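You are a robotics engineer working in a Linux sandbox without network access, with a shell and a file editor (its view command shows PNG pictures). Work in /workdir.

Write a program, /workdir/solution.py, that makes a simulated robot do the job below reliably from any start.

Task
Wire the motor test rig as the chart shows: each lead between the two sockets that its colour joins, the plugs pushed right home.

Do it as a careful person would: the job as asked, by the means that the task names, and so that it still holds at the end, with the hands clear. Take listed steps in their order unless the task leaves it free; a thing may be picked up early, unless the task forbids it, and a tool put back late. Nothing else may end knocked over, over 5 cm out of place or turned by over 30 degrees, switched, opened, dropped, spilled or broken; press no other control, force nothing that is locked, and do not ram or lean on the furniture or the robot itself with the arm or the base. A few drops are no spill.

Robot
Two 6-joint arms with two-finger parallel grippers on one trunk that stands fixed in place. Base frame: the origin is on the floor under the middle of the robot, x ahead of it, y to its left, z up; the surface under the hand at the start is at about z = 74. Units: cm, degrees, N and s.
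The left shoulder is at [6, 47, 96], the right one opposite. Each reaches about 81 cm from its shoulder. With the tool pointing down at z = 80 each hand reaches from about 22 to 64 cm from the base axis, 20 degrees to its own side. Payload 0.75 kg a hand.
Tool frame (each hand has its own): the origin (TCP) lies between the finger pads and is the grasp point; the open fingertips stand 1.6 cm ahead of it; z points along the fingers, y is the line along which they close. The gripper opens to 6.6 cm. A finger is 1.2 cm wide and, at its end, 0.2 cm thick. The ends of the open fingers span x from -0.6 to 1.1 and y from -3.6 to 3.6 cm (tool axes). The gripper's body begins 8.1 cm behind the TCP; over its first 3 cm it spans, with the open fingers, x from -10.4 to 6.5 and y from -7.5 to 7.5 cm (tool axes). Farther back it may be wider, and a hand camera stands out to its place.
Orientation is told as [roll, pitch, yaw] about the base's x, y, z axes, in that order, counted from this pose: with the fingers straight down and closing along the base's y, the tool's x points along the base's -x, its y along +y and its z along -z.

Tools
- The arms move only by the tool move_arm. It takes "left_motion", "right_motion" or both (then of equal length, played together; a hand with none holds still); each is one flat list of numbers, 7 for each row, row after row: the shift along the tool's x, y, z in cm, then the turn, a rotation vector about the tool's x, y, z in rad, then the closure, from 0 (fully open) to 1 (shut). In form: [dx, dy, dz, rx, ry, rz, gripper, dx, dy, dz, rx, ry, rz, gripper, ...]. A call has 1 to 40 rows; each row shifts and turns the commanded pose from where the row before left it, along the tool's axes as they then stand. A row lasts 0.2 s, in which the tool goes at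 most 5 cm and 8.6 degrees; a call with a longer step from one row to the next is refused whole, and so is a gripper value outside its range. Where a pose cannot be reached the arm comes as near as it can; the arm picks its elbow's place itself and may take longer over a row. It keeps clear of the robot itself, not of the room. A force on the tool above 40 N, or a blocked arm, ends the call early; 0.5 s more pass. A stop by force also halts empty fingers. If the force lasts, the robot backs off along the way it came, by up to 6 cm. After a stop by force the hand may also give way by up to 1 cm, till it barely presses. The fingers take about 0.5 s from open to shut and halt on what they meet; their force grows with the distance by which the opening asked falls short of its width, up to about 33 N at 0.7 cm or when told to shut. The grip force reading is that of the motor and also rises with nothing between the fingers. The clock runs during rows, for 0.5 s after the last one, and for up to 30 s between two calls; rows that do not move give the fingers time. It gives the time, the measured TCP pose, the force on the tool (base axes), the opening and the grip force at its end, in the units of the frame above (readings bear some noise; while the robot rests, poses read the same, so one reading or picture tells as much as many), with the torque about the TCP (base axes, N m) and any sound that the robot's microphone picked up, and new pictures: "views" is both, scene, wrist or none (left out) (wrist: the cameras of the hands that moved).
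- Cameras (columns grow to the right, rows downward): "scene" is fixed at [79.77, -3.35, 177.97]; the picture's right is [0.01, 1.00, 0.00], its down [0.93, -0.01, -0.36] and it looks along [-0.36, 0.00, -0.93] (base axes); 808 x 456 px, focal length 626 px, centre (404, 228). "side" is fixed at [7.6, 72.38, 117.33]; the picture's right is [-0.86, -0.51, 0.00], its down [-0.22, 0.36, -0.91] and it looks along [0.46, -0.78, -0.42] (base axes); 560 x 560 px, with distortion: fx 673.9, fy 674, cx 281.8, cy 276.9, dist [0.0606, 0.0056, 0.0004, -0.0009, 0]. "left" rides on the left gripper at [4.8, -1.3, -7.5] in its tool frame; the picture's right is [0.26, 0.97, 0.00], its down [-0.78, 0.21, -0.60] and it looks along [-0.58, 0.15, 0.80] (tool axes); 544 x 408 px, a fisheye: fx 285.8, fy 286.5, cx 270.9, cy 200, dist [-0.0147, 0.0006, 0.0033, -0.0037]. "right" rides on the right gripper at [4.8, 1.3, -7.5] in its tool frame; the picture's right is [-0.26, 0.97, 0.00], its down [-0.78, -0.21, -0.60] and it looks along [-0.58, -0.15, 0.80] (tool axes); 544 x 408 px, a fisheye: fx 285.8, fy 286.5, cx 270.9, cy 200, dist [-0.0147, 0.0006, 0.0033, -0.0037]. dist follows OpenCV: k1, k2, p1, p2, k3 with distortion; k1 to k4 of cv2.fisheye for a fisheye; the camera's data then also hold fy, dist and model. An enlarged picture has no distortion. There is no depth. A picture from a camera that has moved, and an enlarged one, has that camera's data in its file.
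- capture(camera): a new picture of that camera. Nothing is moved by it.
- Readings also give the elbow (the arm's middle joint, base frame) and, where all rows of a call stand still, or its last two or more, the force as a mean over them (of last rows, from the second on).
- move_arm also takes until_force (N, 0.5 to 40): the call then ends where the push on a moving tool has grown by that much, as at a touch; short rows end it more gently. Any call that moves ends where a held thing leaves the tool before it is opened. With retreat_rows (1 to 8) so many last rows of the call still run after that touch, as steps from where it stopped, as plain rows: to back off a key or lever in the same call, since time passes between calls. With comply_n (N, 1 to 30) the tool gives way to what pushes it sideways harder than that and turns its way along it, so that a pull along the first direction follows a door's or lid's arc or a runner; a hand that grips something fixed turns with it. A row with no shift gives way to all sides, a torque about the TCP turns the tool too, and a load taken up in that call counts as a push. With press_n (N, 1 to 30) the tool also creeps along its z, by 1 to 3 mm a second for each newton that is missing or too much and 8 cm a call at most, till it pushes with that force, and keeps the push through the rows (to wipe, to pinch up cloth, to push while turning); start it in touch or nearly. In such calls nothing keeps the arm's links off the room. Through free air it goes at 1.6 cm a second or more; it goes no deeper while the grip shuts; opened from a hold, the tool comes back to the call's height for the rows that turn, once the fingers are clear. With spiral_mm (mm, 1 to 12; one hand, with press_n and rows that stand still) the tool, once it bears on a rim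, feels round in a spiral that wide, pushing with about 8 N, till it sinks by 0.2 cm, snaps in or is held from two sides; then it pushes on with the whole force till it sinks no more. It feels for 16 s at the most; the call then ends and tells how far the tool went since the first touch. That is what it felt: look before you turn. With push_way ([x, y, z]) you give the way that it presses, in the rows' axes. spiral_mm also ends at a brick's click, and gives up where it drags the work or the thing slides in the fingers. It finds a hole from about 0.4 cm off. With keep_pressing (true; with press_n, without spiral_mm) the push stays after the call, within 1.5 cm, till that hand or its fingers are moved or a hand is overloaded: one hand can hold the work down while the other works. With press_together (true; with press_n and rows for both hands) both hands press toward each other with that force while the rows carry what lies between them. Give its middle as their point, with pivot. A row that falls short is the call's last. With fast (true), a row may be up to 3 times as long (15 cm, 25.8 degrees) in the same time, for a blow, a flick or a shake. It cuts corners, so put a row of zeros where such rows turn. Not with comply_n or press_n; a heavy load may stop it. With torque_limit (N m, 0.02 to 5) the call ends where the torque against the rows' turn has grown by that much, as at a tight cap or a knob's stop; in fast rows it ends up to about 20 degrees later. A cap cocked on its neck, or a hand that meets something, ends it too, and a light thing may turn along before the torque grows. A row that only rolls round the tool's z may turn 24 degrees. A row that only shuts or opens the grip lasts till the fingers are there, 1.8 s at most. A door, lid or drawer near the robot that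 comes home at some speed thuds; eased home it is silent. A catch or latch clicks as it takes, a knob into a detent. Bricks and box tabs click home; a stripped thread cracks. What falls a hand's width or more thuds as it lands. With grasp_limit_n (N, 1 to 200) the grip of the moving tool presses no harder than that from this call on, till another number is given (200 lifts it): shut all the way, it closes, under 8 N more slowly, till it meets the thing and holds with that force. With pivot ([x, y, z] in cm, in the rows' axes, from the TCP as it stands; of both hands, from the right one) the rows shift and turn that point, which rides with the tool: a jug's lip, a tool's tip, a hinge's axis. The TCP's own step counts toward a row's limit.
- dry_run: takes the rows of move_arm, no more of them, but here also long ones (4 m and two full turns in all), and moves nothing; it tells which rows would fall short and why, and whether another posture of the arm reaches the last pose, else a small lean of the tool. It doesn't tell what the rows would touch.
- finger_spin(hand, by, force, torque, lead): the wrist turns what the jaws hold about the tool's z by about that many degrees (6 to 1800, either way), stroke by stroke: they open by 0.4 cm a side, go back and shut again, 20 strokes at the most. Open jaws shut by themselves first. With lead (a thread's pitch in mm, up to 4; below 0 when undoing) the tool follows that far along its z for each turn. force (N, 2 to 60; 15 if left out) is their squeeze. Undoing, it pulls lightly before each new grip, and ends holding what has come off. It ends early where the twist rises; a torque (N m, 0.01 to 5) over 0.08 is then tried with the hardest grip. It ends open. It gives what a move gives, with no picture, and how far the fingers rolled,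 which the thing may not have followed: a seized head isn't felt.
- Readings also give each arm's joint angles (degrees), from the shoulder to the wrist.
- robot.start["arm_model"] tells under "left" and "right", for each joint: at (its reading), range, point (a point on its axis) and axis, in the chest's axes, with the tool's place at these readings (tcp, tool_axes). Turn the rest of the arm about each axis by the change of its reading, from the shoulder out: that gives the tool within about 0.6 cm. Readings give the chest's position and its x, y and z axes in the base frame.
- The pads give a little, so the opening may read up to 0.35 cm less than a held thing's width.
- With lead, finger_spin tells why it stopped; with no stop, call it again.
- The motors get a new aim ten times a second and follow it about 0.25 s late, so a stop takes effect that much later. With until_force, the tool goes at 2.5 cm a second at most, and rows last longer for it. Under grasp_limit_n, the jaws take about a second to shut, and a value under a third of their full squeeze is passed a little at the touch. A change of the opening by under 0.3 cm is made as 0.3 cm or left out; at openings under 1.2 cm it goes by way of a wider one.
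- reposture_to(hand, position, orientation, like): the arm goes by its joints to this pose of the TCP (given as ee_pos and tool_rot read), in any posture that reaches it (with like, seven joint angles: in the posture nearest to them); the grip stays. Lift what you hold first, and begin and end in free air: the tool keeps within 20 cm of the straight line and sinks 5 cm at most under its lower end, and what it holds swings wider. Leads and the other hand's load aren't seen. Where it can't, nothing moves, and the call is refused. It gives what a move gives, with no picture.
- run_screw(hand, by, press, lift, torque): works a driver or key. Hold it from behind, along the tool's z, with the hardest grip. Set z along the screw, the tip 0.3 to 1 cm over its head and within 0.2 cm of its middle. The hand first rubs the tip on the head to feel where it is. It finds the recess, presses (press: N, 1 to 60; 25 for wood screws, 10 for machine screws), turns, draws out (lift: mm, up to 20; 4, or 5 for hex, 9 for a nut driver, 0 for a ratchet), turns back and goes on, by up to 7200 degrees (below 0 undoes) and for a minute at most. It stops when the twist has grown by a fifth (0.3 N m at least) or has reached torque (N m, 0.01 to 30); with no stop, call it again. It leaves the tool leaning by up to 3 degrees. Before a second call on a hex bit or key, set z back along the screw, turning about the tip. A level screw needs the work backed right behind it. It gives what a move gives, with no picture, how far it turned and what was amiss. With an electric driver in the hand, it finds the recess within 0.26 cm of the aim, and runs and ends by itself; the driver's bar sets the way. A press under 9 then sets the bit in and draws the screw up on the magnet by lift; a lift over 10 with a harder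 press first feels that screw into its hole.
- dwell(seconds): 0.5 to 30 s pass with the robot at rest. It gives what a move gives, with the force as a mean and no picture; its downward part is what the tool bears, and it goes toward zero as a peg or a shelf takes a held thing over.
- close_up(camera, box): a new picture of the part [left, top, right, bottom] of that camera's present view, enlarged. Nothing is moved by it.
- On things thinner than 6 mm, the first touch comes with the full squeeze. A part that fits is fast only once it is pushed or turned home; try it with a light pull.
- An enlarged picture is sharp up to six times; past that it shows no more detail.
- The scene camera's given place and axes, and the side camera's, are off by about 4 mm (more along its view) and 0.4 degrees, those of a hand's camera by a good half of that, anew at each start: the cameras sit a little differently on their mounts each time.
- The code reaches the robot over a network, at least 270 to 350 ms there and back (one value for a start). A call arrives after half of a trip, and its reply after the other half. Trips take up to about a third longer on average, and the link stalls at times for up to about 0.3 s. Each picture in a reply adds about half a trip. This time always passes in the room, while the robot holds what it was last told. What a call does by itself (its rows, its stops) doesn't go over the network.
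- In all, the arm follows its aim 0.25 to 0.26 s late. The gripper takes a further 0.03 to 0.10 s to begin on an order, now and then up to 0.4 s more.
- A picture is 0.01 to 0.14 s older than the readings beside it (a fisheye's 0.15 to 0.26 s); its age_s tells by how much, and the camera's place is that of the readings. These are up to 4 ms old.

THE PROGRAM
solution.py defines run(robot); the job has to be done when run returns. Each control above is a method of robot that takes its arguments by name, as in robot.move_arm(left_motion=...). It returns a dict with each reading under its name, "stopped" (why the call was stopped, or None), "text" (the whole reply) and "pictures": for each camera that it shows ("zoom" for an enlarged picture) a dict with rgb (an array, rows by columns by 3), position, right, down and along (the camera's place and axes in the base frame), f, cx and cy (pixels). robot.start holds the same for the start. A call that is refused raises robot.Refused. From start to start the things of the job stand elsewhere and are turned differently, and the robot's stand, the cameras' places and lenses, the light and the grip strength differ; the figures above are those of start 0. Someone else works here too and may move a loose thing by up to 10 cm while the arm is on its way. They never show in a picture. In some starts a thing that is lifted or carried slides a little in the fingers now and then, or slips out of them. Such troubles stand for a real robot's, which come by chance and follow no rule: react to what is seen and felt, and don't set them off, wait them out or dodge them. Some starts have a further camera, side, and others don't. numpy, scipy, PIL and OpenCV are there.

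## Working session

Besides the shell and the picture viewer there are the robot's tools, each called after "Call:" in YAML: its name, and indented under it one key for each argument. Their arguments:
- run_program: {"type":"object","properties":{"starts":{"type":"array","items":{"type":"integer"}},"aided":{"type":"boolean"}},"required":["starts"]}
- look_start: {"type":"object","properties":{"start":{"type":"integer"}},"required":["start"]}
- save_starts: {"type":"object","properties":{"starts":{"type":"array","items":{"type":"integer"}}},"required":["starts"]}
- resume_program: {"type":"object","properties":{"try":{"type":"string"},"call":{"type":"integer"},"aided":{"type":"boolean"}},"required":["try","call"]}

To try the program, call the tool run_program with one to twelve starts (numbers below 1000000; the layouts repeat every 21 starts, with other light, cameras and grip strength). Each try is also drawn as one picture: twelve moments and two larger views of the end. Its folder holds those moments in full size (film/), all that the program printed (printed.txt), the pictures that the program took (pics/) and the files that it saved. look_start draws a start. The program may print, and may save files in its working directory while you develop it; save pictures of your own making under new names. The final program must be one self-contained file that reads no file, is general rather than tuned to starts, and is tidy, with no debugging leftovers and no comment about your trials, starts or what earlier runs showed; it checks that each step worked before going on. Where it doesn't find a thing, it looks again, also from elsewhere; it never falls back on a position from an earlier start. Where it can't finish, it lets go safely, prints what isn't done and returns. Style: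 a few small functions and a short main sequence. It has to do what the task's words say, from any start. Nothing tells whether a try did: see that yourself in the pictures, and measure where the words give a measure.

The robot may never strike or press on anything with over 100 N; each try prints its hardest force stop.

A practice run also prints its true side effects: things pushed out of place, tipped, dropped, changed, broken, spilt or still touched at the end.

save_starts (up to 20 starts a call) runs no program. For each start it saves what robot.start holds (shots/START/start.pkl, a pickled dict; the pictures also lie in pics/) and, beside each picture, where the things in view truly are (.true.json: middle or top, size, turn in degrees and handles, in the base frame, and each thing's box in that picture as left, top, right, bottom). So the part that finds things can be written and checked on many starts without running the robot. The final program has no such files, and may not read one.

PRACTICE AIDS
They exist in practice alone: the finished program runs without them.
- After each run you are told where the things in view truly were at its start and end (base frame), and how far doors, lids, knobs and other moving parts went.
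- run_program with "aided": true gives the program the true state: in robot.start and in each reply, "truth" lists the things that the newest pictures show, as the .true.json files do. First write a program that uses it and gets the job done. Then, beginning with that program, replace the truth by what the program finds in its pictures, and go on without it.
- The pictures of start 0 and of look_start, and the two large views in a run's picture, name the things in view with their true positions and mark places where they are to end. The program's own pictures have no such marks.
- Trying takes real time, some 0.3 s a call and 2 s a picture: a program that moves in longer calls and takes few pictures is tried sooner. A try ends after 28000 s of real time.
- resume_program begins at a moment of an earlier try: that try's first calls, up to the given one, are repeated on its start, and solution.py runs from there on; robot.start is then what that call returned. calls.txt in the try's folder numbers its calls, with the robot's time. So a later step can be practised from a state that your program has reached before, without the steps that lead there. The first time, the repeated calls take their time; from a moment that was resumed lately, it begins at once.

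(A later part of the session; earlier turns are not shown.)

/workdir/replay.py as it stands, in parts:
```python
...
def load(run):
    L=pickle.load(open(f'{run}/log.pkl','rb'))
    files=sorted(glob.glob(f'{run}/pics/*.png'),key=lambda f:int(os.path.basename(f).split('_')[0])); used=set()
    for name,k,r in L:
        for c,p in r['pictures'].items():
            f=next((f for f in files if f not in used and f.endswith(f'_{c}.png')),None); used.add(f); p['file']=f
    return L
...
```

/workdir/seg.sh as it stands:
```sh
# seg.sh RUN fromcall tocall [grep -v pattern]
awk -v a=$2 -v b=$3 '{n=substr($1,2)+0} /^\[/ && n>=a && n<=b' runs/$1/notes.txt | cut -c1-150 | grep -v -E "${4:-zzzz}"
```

Call:
run_program:
  starts: [0,3,9,19,4,7,11,14]
  aided: true

```text
start 0: the program ran to its end; ended at 474 s after 243 calls; force stops 0; side effects: none; picture: runs/025_start0/film.png
truly, at the start (base frame, cm): red lead middle [46.6, 34.1, 74.2]; red plug middle [35.5, 32.4, 74.6], turned -71.0 degrees; red plug middle [36.9, 28.4, 74.6], turned -71.0 degrees; yellow lead middle [51.6, 23.9, 74.2]; yellow plug middle [40.3, 23.7, 74.6], turned -78.0 degrees; yellow plug middle [41.2, 19.6, 74.6], turned -78.0 degrees; green lead middle [50.5, 15.7, 74.2]; green plug middle [40.0, 11.9, 74.6], turned -59.0 degrees; green plug middle [42.2, 8.3, 74.6], turned -59.0 degrees; blue lead middle [43.0, -27.3, 74.2]; blue plug middle [31.6, -27.7, 74.6], turned -55.0 degrees; blue plug middle [34.0, -31.1, 74.6], turned -55.0 degrees; black lead middle [68.2, -35.3, 74.2]; black plug middle [57.9, -39.7, 74.6], turned -56.0 degrees; black plug middle [60.2, -43.2, 74.6], turned -56.0 degrees; wiring chart middle [77.0, 0.8, 87.3], turned -94.0 degrees
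truly, at the end (base frame, cm): red lead middle [46.6, 34.1, 74.2]; red plug middle [35.5, 32.4, 74.6], turned -71.0 degrees; red plug middle [36.9, 28.4, 74.6], turned -71.0 degrees; yellow lead middle [47.2, -8.0, 80.6]; yellow plug middle [44.6, -4.4, 79.3], turned -166.0 degrees; yellow plug middle [54.0, -15.0, 79.3], turned 84.0 degrees; green lead middle [50.5, 15.7, 74.2]; green plug middle [40.0, 11.8, 74.6], turned -60.0 degrees; green plug middle [42.2, 8.3, 74.6], turned -59.0 degrees; blue lead middle [49.9, -17.5, 81.4]; blue plug middle [54.0, -19.2, 79.3], turned -31.0 degrees; blue plug middle [44.6, -16.6, 79.3], turned 42.0 degrees; black lead middle [68.2, -35.3, 74.2]; black plug middle [57.9, -39.7, 74.6], turned -56.0 degrees; black plug middle [60.2, -43.2, 74.6], turned -56.0 degrees

start 3: the program ran to its end; ended at 970 s after 509 calls; force stops 1, the hardest at 40 N; side effects: none; picture: runs/025_start3/film.png
truly, at the start (base frame, cm): red lead middle [61.9, 30.9, 74.2]; red plug middle [52.1, 35.9, 74.6], turned -111.0 degrees; red plug middle [50.5, 32.0, 74.6], turned -104.0 degrees; yellow lead middle [45.7, 22.4, 74.2]; yellow plug middle [35.1, 17.9, 74.6], turned -56.0 degrees; yellow plug middle [37.7, 14.7, 74.6], turned -56.0 degrees; green lead middle [54.1, 24.1, 74.3]; green plug middle [43.2, 22.2, 74.6], turned -67.0 degrees; green plug middle [44.5, 18.0, 74.6], turned -68.0 degrees; blue lead middle [61.4, -27.0, 74.2]; blue plug middle [52.5, -24.9, 74.6], turned -77.0 degrees; blue plug middle [53.4, -29.0, 74.6], turned -77.0 degrees; black lead middle [56.5, -46.5, 74.2]; black plug middle [48.6, -38.6, 74.6], turned -124.0 degrees; black plug middle [46.2, -42.1, 74.6], turned -124.0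 degrees; wiring chart middle [77.6, -7.8, 87.3], turned -99.0 degrees
truly, at the end (base frame, cm): red lead middle [61.9, 30.9, 74.2]; red plug middle [52.1, 35.9, 74.6], turned -111.0 degrees; red plug middle [50.5, 32.0, 74.6], turned -104.0 degrees; yellow lead middle [49.7, -7.0, 80.8]; yellow plug middle [44.6, 0.6, 79.3], turned -177.0 degrees; yellow plug middle [54.0, -10.0, 79.9], turned -174.0 degrees; green lead middle [55.8, 19.2, 74.4]; green plug middle [46.1, 14.0, 74.6], turned 110.0 degrees; green plug middle [45.3, 16.1, 74.6], turned 114.0 degrees; blue lead middle [54.2, -16.5, 79.3]; blue plug middle [54.0, -14.2, 79.3], turned -54.0 degrees; blue plug middle [55.0, -29.9, 74.6], turned 159.0 degrees; black lead middle [56.5, -46.5, 74.2]; black plug middle [48.6, -38.6, 74.6], turned -124.0 degrees; black plug middle [46.2, -42.1, 74.6], turned -124.0 degrees

start 9: the program ran to its end; ended at 535 s after 261 calls; force stops 0; side effects: none; picture: runs/025_start9/film.png
truly, at the start (base frame, cm): red lead middle [60.7, 28.1, 74.2]; red plug middle [49.7, 30.5, 74.6], turned -91.0 degrees; red plug middle [49.6, 26.3, 74.6], turned -91.0 degrees; yellow lead middle [53.9, 15.6, 74.2]; yellow plug middle [42.7, 16.5, 74.6], turned -84.0 degrees; yellow plug middle [43.2, 12.3, 74.6], turned -84.0 degrees; green lead middle [58.8, 7.9, 74.2]; green plug middle [47.6, 8.4, 74.6], turned -82.0 degrees; green plug middle [48.2, 4.2, 74.6], turned -82.0 degrees; blue lead middle [62.4, -36.4, 74.3]; blue plug middle [53.9, -32.9, 74.6], turned -90.0 degrees; blue plug middle [53.9, -37.1, 74.6], turned -90.0 degrees; black lead middle [53.3, -48.7, 74.2]; black plug middle [42.3, -46.7, 74.6], turned -90.0 degrees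; black plug middle [42.3, -50.8, 74.6], turned -90.0 degrees
truly, at the end (base frame, cm): red lead middle [60.7, 28.1, 74.2]; red plug middle [49.7, 30.5, 74.6], turned -91.0 degrees; red plug middle [49.6, 26.2, 74.6], turned -91.0 degrees; yellow lead middle [51.5, -13.8, 83.0]; yellow plug middle [44.6, -9.4, 79.3], turned -122.0 degrees; yellow plug middle [54.0, -20.0, 79.3], turned 116.0 degrees; green lead middle [58.8, 7.9, 74.2]; green plug middle [47.6, 8.4, 74.6], turned -82.0 degrees; green plug middle [48.2, 4.2, 74.6], turned -82.0 degrees; blue lead middle [60.4, -28.2, 80.9]; blue plug middle [54.2, -31.3, 74.9], turned 168.0 degrees; blue plug middle [54.0, -24.2, 79.3], turned -33.0 degrees; black lead middle [53.3, -48.7, 74.2]; black plug middle [42.3, -46.7, 74.6], turned -90.0 degrees; black plug middle [42.3, -50.8, 74.6], turned -90.0 degrees

start 19: the program ran to its end; ended at 484 s after 244 calls; force stops 0; side effects: none; picture: runs/025_start19/film.png
truly, at the start (base frame, cm): red lead middle [50.9, 30.5, 74.2]; red plug middle [41.8, 35.8, 74.6], turned -122.0 degrees; red plug middle [39.5, 32.2, 74.6], turned -122.0 degrees; yellow lead middle [66.4, 24.6, 74.2]; yellow plug middle [56.8, 26.9, 74.6], turned -91.0 degrees; yellow plug middle [56.7, 22.7, 74.6], turned -91.0 degrees; green lead middle [47.1, 12.2, 74.2]; green plug middle [37.9, 16.3, 74.6], turned -123.0 degrees; green plug middle [35.6, 12.8, 74.6], turned -123.0 degrees; blue lead middle [41.5, -23.9, 74.2]; blue plug middle [33.1, -16.4, 74.6], turned -123.0 degrees; blue plug middle [30.9, -20.0, 74.6], turned -120.0 degrees; black lead middle [43.6, -31.7, 74.2]; black plug middle [33.1, -28.2, 74.6], turned -100.0 degrees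; black plug middle [32.3, -32.3, 74.6], turned -93.0 degrees
truly, at the end (base frame, cm): red lead middle [50.9, 30.5, 74.2]; red plug middle [41.8, 35.8, 74.6], turned -122.0 degrees; red plug middle [39.5, 32.2, 74.6], turned -122.0 degrees; yellow lead middle [48.0, -2.1, 82.5]; yellow plug middle [54.0, -10.0, 79.3], turned -133.0 degrees; yellow plug middle [44.6, 0.6, 79.3], turned -175.0 degrees; green lead middle [47.1, 12.2, 74.2]; green plug middle [37.9, 16.3, 74.6], turned -123.0 degrees; green plug middle [35.6, 12.8, 74.6], turned -123.0 degrees; blue lead middle [50.4, -15.6, 80.6]; blue plug middle [44.6, -11.6, 79.3], turned 125.0 degrees; blue plug middle [54.0, -14.2, 79.3], turned -81.0 degrees; black lead middle [43.6, -31.7, 74.2]; black plug middle [33.1, -28.2, 74.6], turned -100.0 degrees; black plug middle [32.3, -32.3, 74.6], turned -93.0 degrees

start 4: the program ran to its end; ended at 542 s after 284 calls; force stops 0; side effects: none; picture: runs/025_start4/film.png
truly, at the start (base frame, cm): red lead middle [45.7, 15.6, 74.2]; red plug middle [34.7, 17.0, 74.6], turned -90.0 degrees; red plug middle [34.7, 12.8, 74.6], turned -90.0 degrees; yellow lead middle [65.4, 22.9, 74.2]; yellow plug middle [54.5, 20.4, 74.6], turned -66.0 degrees; yellow plug middle [56.1, 16.5, 74.6], turned -66.0 degrees; green lead middle [58.1, 10.8, 74.2]; green plug middle [47.1, 12.8, 74.6], turned -90.0 degrees; green plug middle [47.1, 8.7, 74.6], turned -90.0 degrees; blue lead middle [43.1, -27.4, 74.2]; blue plug middle [34.3, -20.1, 74.6], turned -105.0 degrees; blue plug middle [33.2, -24.1, 74.6], turned -105.0 degrees; black lead middle [70.4, -43.2, 74.2]; black plug middle [59.4, -41.3, 74.6], turned -89.0 degrees;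 black plug middle [59.5, -45.5, 74.6], turned -89.0 degrees
truly, at the end (base frame, cm): red lead middle [45.7, 15.6, 74.2]; red plug middle [34.7, 17.0, 74.6], turned -90.0 degrees; red plug middle [34.7, 12.8, 74.6], turned -90.0 degrees; yellow lead middle [45.6, -6.6, 80.9]; yellow plug middle [44.6, -4.4, 79.3], turned -108.0 degrees; yellow plug middle [34.9, -0.4, 74.9], turned 64.0 degrees; green lead middle [58.1, 10.8, 74.2]; green plug middle [47.1, 12.9, 74.6], turned -90.0 degrees; green plug middle [47.1, 8.7, 74.6], turned -90.0 degrees; blue lead middle [50.3, -17.7, 81.8]; blue plug middle [44.6, -16.6, 79.3], turned -141.0 degrees; blue plug middle [54.0, -19.2, 79.3], turned -110.0 degrees; black lead middle [70.4, -43.2, 74.2]; black plug middle [59.4, -41.3, 74.6], turned -89.0 degrees; black plug middle [59.5, -45.5, 74.6], turned -89.0 degrees

start 7: the program ran to its end; ended at 856 s after 458 calls; force stops 2, the hardest at 43 N; side effects: none; picture: runs/025_start7/film.png
truly, at the start (base frame, cm): red lead middle [52.5, 36.7, 74.2]; red plug middle [41.3, 38.2, 74.6], turned -87.0 degrees; red plug middle [41.5, 34.0, 74.6], turned -87.0 degrees; yellow lead middle [66.4, 24.1, 74.2]; yellow plug middle [55.2, 24.9, 74.6], turned -83.0 degrees; yellow plug middle [55.7, 20.7, 74.6], turned -83.0 degrees; green lead middle [58.2, 17.6, 74.2]; green plug middle [47.1, 19.8, 74.6], turned -85.0 degrees; green plug middle [47.4, 15.6, 74.6], turned -85.0 degrees; blue lead middle [51.3, -27.4, 74.2]; blue plug middle [40.9, -23.2, 74.6], turned -101.0 degrees; blue plug middle [40.1, -27.4, 74.6], turned -101.0 degrees; black lead middle [50.3, -36.2, 74.2]; black plug middle [39.4, -33.4, 74.6], turned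 -94.0 degrees; black plug middle [39.1, -37.6, 74.6], turned -94.0 degrees
truly, at the end (base frame, cm): red lead middle [52.5, 36.7, 74.2]; red plug middle [41.3, 38.2, 74.6], turned -87.0 degrees; red plug middle [41.5, 34.0, 74.6], turned -87.0 degrees; yellow lead middle [45.8, -4.7, 80.3]; yellow plug middle [54.0, -10.0, 79.3], turned -88.0 degrees; yellow plug middle [44.6, 0.6, 79.3], turned -119.0 degrees; green lead middle [54.8, 17.4, 74.3]; green plug middle [43.9, 15.5, 74.6], turned -65.0 degrees; green plug middle [44.5, 14.0, 74.6], turned -72.0 degrees; blue lead middle [50.0, -12.5, 80.9]; blue plug middle [44.6, -11.6, 79.3], turned -138.0 degrees; blue plug middle [54.0, -14.2, 79.3], turned -31.0 degrees; black lead middle [50.3, -36.2, 74.2]; black plug middle [39.4, -33.4, 74.6], turned -94.0 degrees; black plug middle [39.1, -37.6, 74.6], turned -94.0 degrees

start 11: the program ran to its end; ended at 694 s after 372 calls; force stops 1, the hardest at 40 N; side effects: none; picture: runs/025_start11/film.png
truly, at the start (base frame, cm): red lead middle [65.7, 32.2, 74.2]; red plug middle [56.4, 38.6, 74.6], turned -114.0 degrees; red plug middle [54.7, 34.7, 74.6], turned -114.0 degrees; yellow lead middle [62.3, 18.4, 74.2]; yellow plug middle [54.0, 26.0, 74.6], turned -121.0 degrees; yellow plug middle [51.8, 22.4, 74.6], turned -121.0 degrees; green lead middle [46.0, 11.9, 74.9]; green plug middle [35.3, 15.0, 74.6], turned -92.0 degrees; green plug middle [35.1, 10.8, 74.6], turned -92.0 degrees; blue lead middle [63.7, -27.4, 74.2]; blue plug middle [54.7, -25.0, 74.6], turned -94.0 degrees; blue plug middle [54.4, -29.2, 74.6], turned -94.0 degrees; black lead middle [53.8, -32.5, 74.2]; black plug middle [42.5, -32.9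, 74.6], turned -53.0 degrees; black plug middle [45.0, -36.3, 74.6], turned -53.0 degrees
truly, at the end (base frame, cm): red lead middle [65.7, 32.2, 74.2]; red plug middle [56.4, 38.6, 74.6], turned -114.0 degrees; red plug middle [54.7, 34.7, 74.6], turned -114.0 degrees; yellow lead middle [51.5, -4.7, 82.7]; yellow plug middle [44.6, 0.6, 79.3], turned -101.0 degrees; yellow plug middle [54.0, -10.0, 79.9], turned 111.0 degrees; green lead middle [45.6, 12.0, 74.9]; green plug middle [34.5, 15.0, 74.6], turned -94.0 degrees; green plug middle [35.1, 10.8, 74.6], turned -92.0 degrees; blue lead middle [58.8, -15.7, 83.7]; blue plug middle [55.2, -21.5, 75.9], turned -132.0 degrees; blue plug middle [54.0, -14.2, 79.3], turned -101.0 degrees; black lead middle [53.8, -32.7, 74.2]; black plug middle [42.5, -32.9, 74.6], turned -54.0 degrees; black plug middle [45.0, -36.3, 74.6], turned -53.0 degrees

start 14: the program ran to its end; ended at 436 s after 227 calls; force stops 0; side effects: none; picture: runs/025_start14/film.png
truly, at the start (base frame, cm): red lead middle [46.4, 30.8, 74.2]; red plug middle [35.3, 33.0, 74.6], turned -90.0 degrees; red plug middle [35.3, 28.8, 74.6], turned -90.0 degrees; yellow lead middle [66.6, 24.4, 74.2]; yellow plug middle [55.3, 24.7, 74.6], turned -81.0 degrees; yellow plug middle [56.0, 20.5, 74.6], turned -81.0 degrees; green lead middle [41.2, 6.8, 75.9]; green plug middle [34.0, 6.7, 74.6], turned -112.0 degrees; green plug middle [32.5, 2.8, 74.6], turned -112.0 degrees; blue lead middle [47.0, -31.0, 74.2]; blue plug middle [37.4, -25.3, 74.6], turned -110.0 degrees; blue plug middle [35.9, -29.3, 74.6], turned -110.0 degrees; black lead middle [66.5, -36.1, 74.2]; black plug middle [55.3, -37.0,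 74.6], turned -74.0 degrees; black plug middle [56.5, -41.1, 74.6], turned -74.0 degrees
truly, at the end (base frame, cm): red lead middle [46.4, 30.8, 74.2]; red plug middle [35.3, 33.0, 74.6], turned -90.0 degrees; red plug middle [35.3, 28.8, 74.6], turned -90.0 degrees; yellow lead middle [53.4, -2.5, 82.1]; yellow plug middle [54.0, -10.0, 79.3], turned 103.0 degrees; yellow plug middle [44.6, 0.6, 79.3], turned -101.0 degrees; green lead middle [41.2, 6.8, 75.9]; green plug middle [34.0, 6.7, 74.6], turned -112.0 degrees; green plug middle [32.5, 2.8, 74.6], turned -112.0 degrees; blue lead middle [51.6, -15.5, 80.7]; blue plug middle [44.6, -11.6, 79.3], turned 179.0 degrees; blue plug middle [54.0, -14.2, 79.3], turned -31.0 degrees; black lead middle [66.5, -36.1, 74.2]; black plug middle [55.3, -37.0, 74.6], turned -74.0 degrees; black plug middle [56.5, -41.1, 74.6], turned -74.0 degrees
```

```bash
cd /workdir; python3 sm.py $(cd runs; ls -d 025_*); for s in runs/025_*; do grep -A2 -h turned $s/notes.txt | cut -c1-110| grep -v '^--' | sed 's/turned [0-9.]* \[[^]]*\] \[[^]]*\]//' | paste - - -; done
```

```text
025_start0
   67 ok  SWITCH OUT   28Ld.v---!
   137 ok  METER A      73Ll 90Rt.v----!
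   185 ok  MOTOR +      143Rt.v--!
   237 ok  SPEED WIPER  191Rt.v----!
025_start11
   70 ok  SWITCH OUT   28Lt.v--!
   262 NO  METER A      76Ll 93Rt<103 nogrip> 110Rt.v------W------W------W------<207 slip># 214Rt<224 nogrip> 231Rt<240 nogrip> 247Rt<260 nogrip>
   312 ok  MOTOR +      267Rt.v-!
   367 NO  SPEED WIPER  318Rl<320 awk> 327Rl<329 awk> 336Rl<338 awk> 345Rl<347 awk> 354Rl<356 awk> 363Rl<365 awk>
025_start14
   74 ok  SWITCH OUT   28Lt.v---!
   132 ok  METER A      80Ll 99Rd.v--!
   174 ok  MOTOR +      138Rd.v-!
   221 ok  SPEED WIPER  180Rt.v--!
025_start19
   75 ok  SWITCH OUT   28Lt.v-!
   149 ok  METER A      81Ll 103Rt.v-!
   189 ok  MOTOR +      155Rd.v--!
   238 ok  SPEED WIPER  195Rt.v--!
025_start3
   65 ok  SWITCH OUT   28Ld.v--!
   280 NO  METER A      71Ll 87Rt<114 slip> 126Rt.v------#W------W------W------<220 slip> 227Rt<237 nogrip> 244Rl<260 nogrip> 267Rl<278 nogrip>
   444 NO  MOTOR +      285Rt<309 the plug sits askew> 320Rd.v------W------W------W------<406 slip># 413Rd<415 notthere> 422Rd<424 notthere> 431Rd<433 notthere> 440Rd<442 notthere>
   504 NO  SPEED WIPER  449Rd<451 notthere> 458Rd<460 notthere> 467Rd<472 notthere> 479Rd<481 notthere> 488Rd<493 notthere> 500Rd<502 notthere>
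025_start4
   71 ok  SWITCH OUT   28Lt.v--!
   174 NO  METER A      77Ll 94Rt<104 nogrip> 111Rt<120 nogrip> 127Rt<137 nogrip> 144Rt<153 nogrip> 160Rt<172 nogrip>
   213 ok  MOTOR +      179Rd.v-!
   278 ok  SPEED WIPER  219Rt.v------W--!
025_start7
   281 NO  SWITCH OUT   28Lt.v------W------W------W------#<124 the held thing left th> 131Lt#<161 the force on the tool > 173Lt?.x#<247 the force on the tool > 259Ld<261 notthere> 268Ld<270 notthere> 277Ld<279 notthere>
   355 ok  METER A      286Ll 307Rt.v--!
   397 ok  MOTOR +      361Rd.v-!
   452 ok  SPEED WIPER  403Rt.v---!
025_start9
   75 ok  SWITCH OUT   28Lt.v--!
   149 ok  METER A      81Ll 100Rt.v--!
   201 ok  MOTOR +      155Rt.v---!
   256 NO  SPEED WIPER  207Rl<209 awk> 216Rl<218 awk> 225Rl<227 awk> 234Rl<236 awk> 243Rl<245 awk> 252Rl<254 awk>
[108]  T[34.3, -22.1, 75.5]/116	[109] regrip 1.04 T[34.1, -22.5, 74.6]/88	[112] held 0.8 1.04 [ 0.25 -0.02 -0.13] [ 0.45 -1.96 -0.13]
[160]  T[36.8, -41.2, 74.8]/98	[161] regrip 1.04 T[36.8, -41.2, 74.6]/90	[164] held 0.8 1.04 [ 0.15 -0.01 -0.  ] [ 0.45 -1.7  -0.16]
[208]  T[34.1, -28.4, 75.5]/113	[209] regrip 1.04 T[34.2, -28.5, 74.7]/89	[212] held 0.8 1.04 [ 0.32  0.06 -0.19] [-0.03 -3.42 -0.19]
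[46]  T[44.3, 22.2, 75.1]/102	[47] regrip 1.04 T[44.3, 22.2, 74.6]/90	[51] held 0.75 1.04 [-0.14  0.06 -0.04] [ 0.44 -2.07  0.15]
[128]  T[35.5, -17.4, 75.7]/93	[129] regrip 1.07 T[35.5, -17.4, 74.9]/73	[133] held 0.65 1.07 [-0.06  0.13 -0.58] [-1.25 -5.67 -0.32]
[286]  T[47.2, -26.2, 75.0]/99	[287] regrip 1.04 T[47.1, -26.2, 74.6]/90	[291] held 0.8 1.04 [ 0.16  0.08 -0.13] [-0.12 -1.16 -0.28]
[46]  T[50.4, 18.8, 75.1]/106	[47] regrip 1.03 T[50.2, 18.6, 74.6]/88	[51] held 0.81 1.03 [-0.09 -0.    0.07] [-0.18 -3.69  0.19]
[196]  T[35.1, -26.3, 75.1]/110	[197] regrip 1.03 T[35.1, -26.3, 74.6]/89	[201] held 0.79 1.11 [-0.02  0.05 -0.13] [ 0.13 -3.07 -0.15]
[48]  T[48.3, 20.5, 75.0]/103	[49] regrip 1.04 T[48.2, 20.3, 74.6]/92	[53] held 0.8 1.04 [-0.01  0.09 -0.15] [-1.24 -1.94  0.1 ]
[122]  T[38.8, -17.6, 75.8]/115	[123] regrip 1.04 T[38.9, -17.6, 74.6]/88	[127] held 0.78 1.04 [ 0.02 -0.08  0.07] [ 1.27 -3.08 -0.13]
[210]  T[35.0, -23.2, 75.2]/111	[211] regrip 1.04 T[35.0, -23.2, 74.6]/91	[216] held 0.82 1.04 [ 0.06  0.04 -0.15] [ 0.37 -1.7  -0.33]
[108]  T[36.2, -18.0, 75.2]/104	[109] regrip 1.05 T[36.2, -18.3, 75.1]/69	[112] held 0.58 1.05 [ 0.19 -0.07  0.04] [-2.44 -2.42 -0.11]
[143]  T[36.1, -18.2, 75.3]/107	[144] regrip 1.05 T[36.1, -18.3, 74.6]/91	[147] held 0.82 1.05 [ 0.13 -0.08  0.11] [ 1.38 -1.74 -0.22]
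[302]  T[45.1, -25.3, 75.1]/109	[303] regrip 1.05 T[45.2, -25.2, 75.1]/109	[307] held 0.68 1.05 [ 0.67 -0.07 -0.18] [ 1.3   7.1  -0.55]
[45]  T[47.8, 22.2, 75.0]/98	[46] regrip 1.03 T[47.8, 22.1, 74.6]/90	[49] held 0.85 1.03 [-0.15 -0.01 -0.03] [ 0.24 -2.66  0.05]
[236]  T[34.8, -28.1, 75.1]/108	[237] regrip 1.03 T[34.8, -28.0, 74.6]/90	[240] held 0.78 1.03 [ 0.05  0.06 -0.16] [ 0.92 -3.07 -0.26]
[46]  T[47.8, 24.8, 75.4]/110	[47] regrip 1.04 T[47.5, 24.6, 74.6]/90	[50] held 0.83 1.12 [-0.26 -0.05  0.43] [ 0.23 -0.56  0.03]
[148]  T[51.2, 28.3, 75.9]/116	[149] regrip 1.04 T[51.2, 28.2, 74.6]/90	[153] held 0.68 1.04 [-0.23 -0.02 -0.06] [-0.71 -1.78 -0.1 ]
[191]  T[41.4, 28.4, 74.9]/103	[192] regrip 1.04 T[41.5, 28.4, 74.6]/90	[196] held 0.78 1.04 [-0.24 -0.01 -0.03] [-0.49 -1.73  0.09]
[326]  T[35.2, -20.7, 75.0]/104	[327] regrip 1.04 T[35.2, -20.9, 74.7]/91	[331] held 0.83 1.04 [ 0.33 -0.03 -0.01] [ 0.46  0.02 -0.19]
[422]  T[35.0, -23.2, 75.1]/107	[423] regrip 1.04 T[34.9, -23.2, 74.6]/90	[426] held 0.81 1.04 [ 0.21 -0.06 -0.22] [ 0.23 -1.99 -0.26]
[46]  T[35.6, 18.0, 75.0]/104	[47] regrip 1.03 T[35.0, 18.0, 74.6]/90	[50] held 0.83 1.03 [-0.11  0.03  0.42] [-1.59 -3.68  0.4 ]
[122]  T[32.3, 0.2, 75.5]/118	[123] regrip 1.03 T[32.1, 0.6, 74.6]/90	[126] held 0.81 1.03 [0.15 0.08 0.11] [-0.27 -0.41 -0.27]
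[171]  T[46.8, -36.8, 75.1]/103	[172] regrip 1.04 T[46.5, -36.9, 74.6]/91	[177] held 0.8 1.03 [ 0.21  0.04 -0.08] [ 0.52  0.96 -0.45]
```

```bash
cd /workdir && sh seg.sh 025_start11 133 172 'near' | cut -c1-110; echo; sh seg.sh 025_start3 147 180 'near|settle'| cut -c1-110; echo; sh seg.sh 025_start3 335 365 'near|settle'| cut -c1-110; echo; sh seg.sh 025_start7 50 84 'near|settle'| cut -c1-110
```

```text
[133] held 0.65 1.07 [-0.06  0.13 -0.58] [-1.25 -5.67 -0.32]
[135] held 0.59 1.07 [-0.1   0.04 -0.7 ] [-0.89 -7.78 -0.18]
[135] seat METER A 1.52 -0.0
[137] settle 1 [ 0.13  0.15 -0.13] [ 0.06 -0.2   0.22]
[139] held 0.68 1.05 [ 0.01  0.08 -0.65] [ -0.03 -11.53  -0.34]
[139] way 0.9 [-0.48  0.81  0.  ] [-0.08  0.08  0.11] T[53.3, -10.8, 80.8]/8
[148] settle 6 [-0.07 -0.01  0.05] [-0.22  0.05  0.57]
[149] spiral [-0.15 -0.   -0.78] [-1.3 -3.1 -1.1] T[53.8, -10.0, 80.1]/5
[150]   bear 14 [-0.13 -0.01 -0.83] [ 4.4  5.7 13. ] False T[53.8, -10.0, 80.1]/5
[151]   bear 21 [-0.1  -0.01 -0.86] [ 0.3  0.2 16.4] False T[53.8, -10.0, 80.0]/5
[152]   bear 26 [-0.07 -0.01 -0.98] [ 0.5 -1.6 23.1] False T[53.9, -10.0, 79.9]/4
[153]   bear 29 [-0.07 -0.03 -0.98] [ 4.8  3.7 27.1] False T[53.9, -10.0, 79.9]/4
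[154]   bear 31 [-0.06 -0.03 -1.02] [-3.3 -3.  27.3] False T[53.9, -10.0, 79.9]/4
[155]   bear 31 [-0.04 -0.07 -1.15] [ 3.1  1.1 29.3] False T[53.9, -10.0, 79.8]/3
[158]   wig [-0.39 -0.06 -1.86] [ 5.3  5.  10.3] T[54.0, -10.0, 79.8]/1
[159]   wig [-0.36 -0.01 -1.89] [0.5 1.7 8.2] T[54.0, -10.0, 79.8]/1
[160]   wig [-0.34  0.   -1.89] [-4.  -0.5  5.9] T[54.0, -10.0, 79.8]/0
[161]   wig [-0.34 -0.02 -1.88] [2.4 2.7 6.3] T[54.0, -10.0, 79.8]/1
[162]   wig [-0.34 -0.02 -1.87] [2.7 3.6 6.9] T[54.0, -10.0, 79.8]/1
[163]   wig [-0.33  0.03 -1.87] [-2.5 -3.6  7.5] T[54.0, -10.0, 79.8]/1
[166]   bear 14 [-0.29 -0.01 -1.87] [ 0.8  1.1 14.1] False T[54.0, -10.0, 79.8]/1
[167]   bear 21 [-0.29 -0.02 -1.87] [ 1.5  0.9 19.2] False T[54.0, -10.0, 79.8]/1
[168]   bear 26 [-0.29 -0.02 -1.86] [ 0.6 -1.8 23.4] False T[54.0, -10.0, 79.8]/1
[169]   bear 29 [-0.29 -0.04 -1.85] [ 4.7  3.3 27.5] False T[54.0, -10.0, 79.8]/1
[170]   bear 31 [-0.28 -0.03 -1.85] [-6.2 -6.  27.8] False T[54.0, -10.0, 79.8]/1
[171]   bear 31 [-0.26 -0.05 -1.86] [-0.2 -0.8 37.6] False T[54.0, -10.0, 79.8]/1

[147] held 0.82 1.05 [ 0.13 -0.08  0.11] [ 1.38 -1.74 -0.22]
[149] held 0.78 1.05 [ 0.11 -0.08  0.06] [ 1.78 -2.9  -0.55]
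[149] seat METER A 1.52 -10.0
[154] held 0.85 1.05 [ 0.17 -0.08  0.02] [ 1.41 -2.64 -0.71]
[154] way 0.85 [-0.04  0.74  0.  ] [ 0.2  -0.07  0.02] T[53.9, -10.8, 80.8]/3
[162] spiral [-0.   -0.   -0.96] [-1.3 -1.9  2.2] T[54.0, -10.1, 79.9]/3
[163]   bear 14 [-0.01  0.   -0.98] [3.2 3.5 8. ] False T[53.9, -10.1, 79.9]/4
[164]   bear 21 [ 0.01  0.03 -1.04] [-3.7 -4.8 20.6] False T[54.0, -10.1, 79.8]/3
[165]   bear 26 [-0.01  0.05 -1.11] [ 3.6  3.8 24.2] False T[54.0, -10.1, 79.8]/3
[166]   bear 29 [-0.02  0.06 -1.13] [ 2.4  1.8 27.4] False T[54.0, -10.1, 79.8]/3
[167]   bear 31 [-0.01  0.06 -1.15] [ 0.3  1.9 28.3] False T[54.0, -10.1, 79.7]/3
[168]   bear 31 [ 0.01  0.08 -1.23] [-2.4 -6.9 29.6] False T[54.0, -10.1, 79.7]/3
[171] STOP stopped in row 1 (right hand): the held thing left the tool; the commanded pose is now the
[171]   wig [-1.02  0.03 -2.54] [-0.2 -0.5  1. ] T[54.0, -10.1, 79.8]/2
[172]   wig [-1.13  0.33 -2.57] [-0.8  0.3  0.4] T[54.1, -10.0, 79.8]/1
[173]   wig [-1.1   0.24 -2.59] [-4.6 -1.7 10.2] T[54.1, -10.0, 79.8]/2
[174]   wig [-1.14  0.31 -2.58] [-1.  -1.6 10.4] T[54.0, -10.0, 79.8]/1
[175]   wig [-1.15  0.31 -2.58] [3.3 6.9 5.9] T[54.0, -10.0, 79.8]/1
[176]   wig [-1.16  0.31 -2.58] [-3.8 -5.7  8.6] T[54.0, -10.0, 79.8]/1
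[179]   bear 14 [-1.15  0.32 -2.6 ] [-0.7  0.1 14.5] False T[54.0, -10.0, 79.8]/1
[180]   bear 21 [-1.16  0.32 -2.6 ] [ 1.3  0.8 17.8] False T[54.0, -10.0, 79.8]/1

[338] held 0.68 1.05 [ 0.25 -0.06 -0.08] [ 1.63 -7.69 -1.14]
[338] way 0.66 [-0.38  0.25  0.  ] [ 0.21 -0.04  0.02] T[53.7, -14.4, 80.8]/5
[348] spiral [ 0.1  -0.03 -0.77] [4.7 6.3 4.6] T[54.2, -14.3, 80.1]/6
[349]   bear 14 [ 0.11 -0.02 -0.78] [-1.6 -2.4 11.3] False T[54.2, -14.3, 80.1]/6
[350]   bear 21 [ 0.12 -0.01 -0.8 ] [ 0.4 -0.1 18.8] False T[54.2, -14.3, 80.1]/6
[351]   bear 26 [ 0.09 -0.01 -0.86] [ 1.8  0.7 23.9] False T[54.2, -14.3, 80.1]/6
[352]   bear 29 [ 0.   -0.06 -0.92] [ 1.7  0.3 24.3] False T[54.1, -14.4, 80.0]/5
[353]   bear 31 [-0.05 -0.03 -1.04] [-1.  -0.2 29.9] False T[54.1, -14.3, 79.9]/4
[354]   bear 31 [-0.2   0.03 -1.36] [-2.  -3.6 29.7] False T[54.0, -14.3, 79.7]/3
[357]   wig [-0.76  0.11 -2.22] [5.8 7.2 7.1] T[53.9, -14.3, 79.3]/3
[358]   wig [-0.8   0.18 -2.38] [-2.  -1.2  5.3] T[54.0, -14.2, 79.3]/1
[359]   wig [-0.76  0.16 -2.43] [-1.8  0.   7.4] T[54.0, -14.2, 79.3]/1
[360]   wig [-0.72  0.18 -2.44] [-1.6  0.1 11.5] T[54.0, -14.2, 79.3]/1
[361]   wig [-0.75  0.16 -2.44] [3.7 3.6 6.7] T[54.0, -14.2, 79.3]/1
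[362]   wig [-0.74  0.18 -2.42] [-1.  -0.7  6.9] T[54.0, -14.2, 79.3]/1
[365]   bear 14 [-0.73  0.18 -2.44] [-2.5 -3.5 11.9] False T[54.0, -14.2, 79.3]/1

[50] held 0.83 1.12 [-0.26 -0.05  0.43] [ 0.23 -0.56  0.03]
[52] held 0.78 1.04 [-0.16 -0.05  0.39] [ 0.36 -0.59 -0.06]
[52] seat SWITCH OUT 1.52 -10.0
[58] held 0.76 1.04 [-0.09 -0.03  0.36] [-1.07  1.69  0.12]
[58] way 0.78 [-0.27 -0.66  0.  ] [ 0.13  0.03 -0.11] T[44.7, 1.2, 80.8]/7
[67] spiral [-0.25  0.07 -1.26] [ 1.4  1.7 -0.9] T[44.5, 0.7, 79.7]/4
[68]   bear 14 [-0.21  0.07 -1.25] [ 2.4 -0.4 11.2] False T[44.5, 0.7, 79.7]/3
[69]   bear 21 [-0.19  0.08 -1.25] [ 1.2 -1.7 18.3] False T[44.5, 0.7, 79.7]/3
[70]   bear 26 [-0.3   0.06 -1.7 ] [ 0.3 -0.4 20.1] False T[44.5, 0.7, 79.7]/3
[71]   bear 29 [-0.66  0.13 -2.67] [ 4.2 -3.3 22.1] False T[44.5, 0.7, 79.7]/3
[72]   bear 31 [-0.64  0.16 -2.68] [-2.5  3.9 29.6] False T[44.5, 0.7, 79.7]/3
[73]   bear 31 [-0.64  0.18 -2.68] [ 4.6 -3.9 29.5] False T[44.5, 0.7, 79.7]/3
[76]   wig [-0.68  0.1  -2.68] [-1.8  3.7 12.1] T[44.6, 0.6, 79.7]/1
[77]   wig [-0.66  0.1  -2.67] [0.3 1.8 7.2] T[44.6, 0.6, 79.8]/1
[78]   wig [-0.62  0.06 -2.67] [-1.3 -1.3  5.3] T[44.6, 0.6, 79.8]/1
[79]   wig [-0.61  0.09 -2.67] [ 1.3 -2.1 10.6] T[44.6, 0.6, 79.8]/1
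[80]   wig [-0.58  0.04 -2.67] [-1.2  1.2  8.8] T[44.7, 0.6, 79.8]/1
[81]   wig [-0.58  0.05 -2.67] [ 2.5 -4.   7.1] T[44.7, 0.6, 79.8]/1
[84]   bear 14 [-0.58  0.04 -2.67] [ 0.8 -3.7 11.1] False T[44.7, 0.6, 79.8]/1
```

```bash
cd /workdir && cat > snaps.py <<'E'
import re,sys,glob,pickle,numpy as np
for run in sys.argv[1:]:
    L=pickle.load(open(f'{run}/log.pkl','rb')); out=''; 
    for l in open(f'{run}/notes.txt'):
        w=l.replace('[',' ').replace(']',' ').split()
        if len(w)<3: continue
        if w[1]=='seat': name=' '.join(w[2:4])
        if w[1]=='spiral':
            i=int(w[0]); r=L[i][2]; side='left' if 'left_motion' in L[i][1] else 'right'
            out=f"{run[5:]:12s}{i:4d} {name:11s} g{r[side+'_grip_force']:.0f} {w[-2][-3:]}/{w[-1][1:]}"
        if w[1]=='bear' and out:
            out+=f" {float(w[8]):.0f}:{w[-2][-3:]}/{w[-1][1:]}"
            if w[9]=='True': print(out+' !'); out=''
        if w[1] in('wig','SETBACK') and out: print(out); out=''
E
python3 snaps.py runs/025_* | cut -c1-150
```

```text
025_start0    60 SWITCH OUT  g33 9.9/3 10:9.9/3 20:9.8/3 21:9.7/2 26:9.2/1 !
025_start0   128 METER A     g31 9.7/3 14:9.7/3 20:9.7/3 23:9.7/3 28:9.6/3 26:9.3/2 !
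025_start0   179 MOTOR +     g33 9.8/0 10:9.8/1 16:9.7/1 22:9.3/2 !
025_start0   228 SPEED WIPER g33 9.9/3 10:9.9/3 20:9.9/3 21:9.8/3 26:9.7/3 27:9.2/1 !
025_start11   64 SWITCH OUT  g30 9.8/2 11:9.8/2 18:9.7/2 19:9.2/0 !
025_start11  149 METER A     g30 0.1/5 13:0.1/5 16:0.0/5 23:9.9/4 27:9.9/4 27:9.9/4 29:9.8/3
025_start11  306 MOTOR +     g30 9.8/1 9:9.8/1 14:9.3/1 !
025_start14   66 SWITCH OUT  g32 9.8/2 12:9.8/2 18:9.7/2 23:9.6/2 24:9.2/0 !
025_start14  126 METER A     g32 9.8/2 9:9.8/2 17:9.7/2 20:9.3/2 !
025_start14  169 MOTOR +     g32 9.8/1 11:9.8/1 13:9.3/1 !
025_start14  215 SPEED WIPER g32 9.9/2 11:9.8/2 17:9.7/2 19:9.3/1 !
025_start19   69 SWITCH OUT  g33 9.7/2 14:9.7/2 15:9.3/2 !
025_start19  144 METER A     g33 9.7/1 12:9.7/1 11:9.3/1 !
025_start19  183 MOTOR +     g33 9.8/1 9:9.8/1 16:9.7/1 22:9.3/1 !
025_start19  232 SPEED WIPER g32 9.7/3 13:9.7/3 21:9.7/2 18:9.3/2 !
025_start3    58 SWITCH OUT  g24 9.8/1 10:9.8/1 15:9.6/1 22:9.3/2 !
025_start3   162 METER A     g21 9.9/3 8:9.9/4 21:9.8/3 24:9.8/3 27:9.8/3 28:9.7/3 30:9.7/3
025_start3   348 MOTOR +     g24 0.1/6 11:0.1/6 19:0.1/6 24:0.1/6 24:0.0/5 30:9.9/4 30:9.7/3
025_start4    65 SWITCH OUT  g26 9.8/1 9:9.8/1 14:9.5/2 24:9.3/2 !
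025_start4   208 MOTOR +     g26 9.8/1 12:9.7/1 15:9.3/2 !
025_start4   255 SPEED WIPER g26 0.0/6 17:0.0/6 21:0.0/6 30:0.0/6 30:0.0/6 29:9.9/5 30:9.9/4
025_start7    67 SWITCH OUT  g30 9.7/4 11:9.7/3 18:9.7/3 20:9.7/3 22:9.7/3 30:9.7/3 30:9.7/3
025_start7   238 SWITCH OUT  g30 9.3/2
025_start7   348 METER A     g28 9.9/2 10:9.8/2 18:9.7/2 20:9.3/2 !
025_start7   392 MOTOR +     g30 9.8/1 9:9.8/1 14:9.3/1 !
025_start7   445 SPEED WIPER g30 9.9/3 12:9.9/3 18:9.8/3 24:9.8/3 22:9.3/1 !
025_start9    68 SWITCH OUT  g30 9.9/4 12:9.9/4 15:9.8/3 21:9.3/1 !
025_start9   142 METER A     g30 9.7/2 15:9.7/2 19:9.6/2 21:9.3/2 !
025_start9   194 MOTOR +     g30 9.8/2 11:9.8/2 18:9.8/2 21:9.6/2 25:9.3/3 !
```

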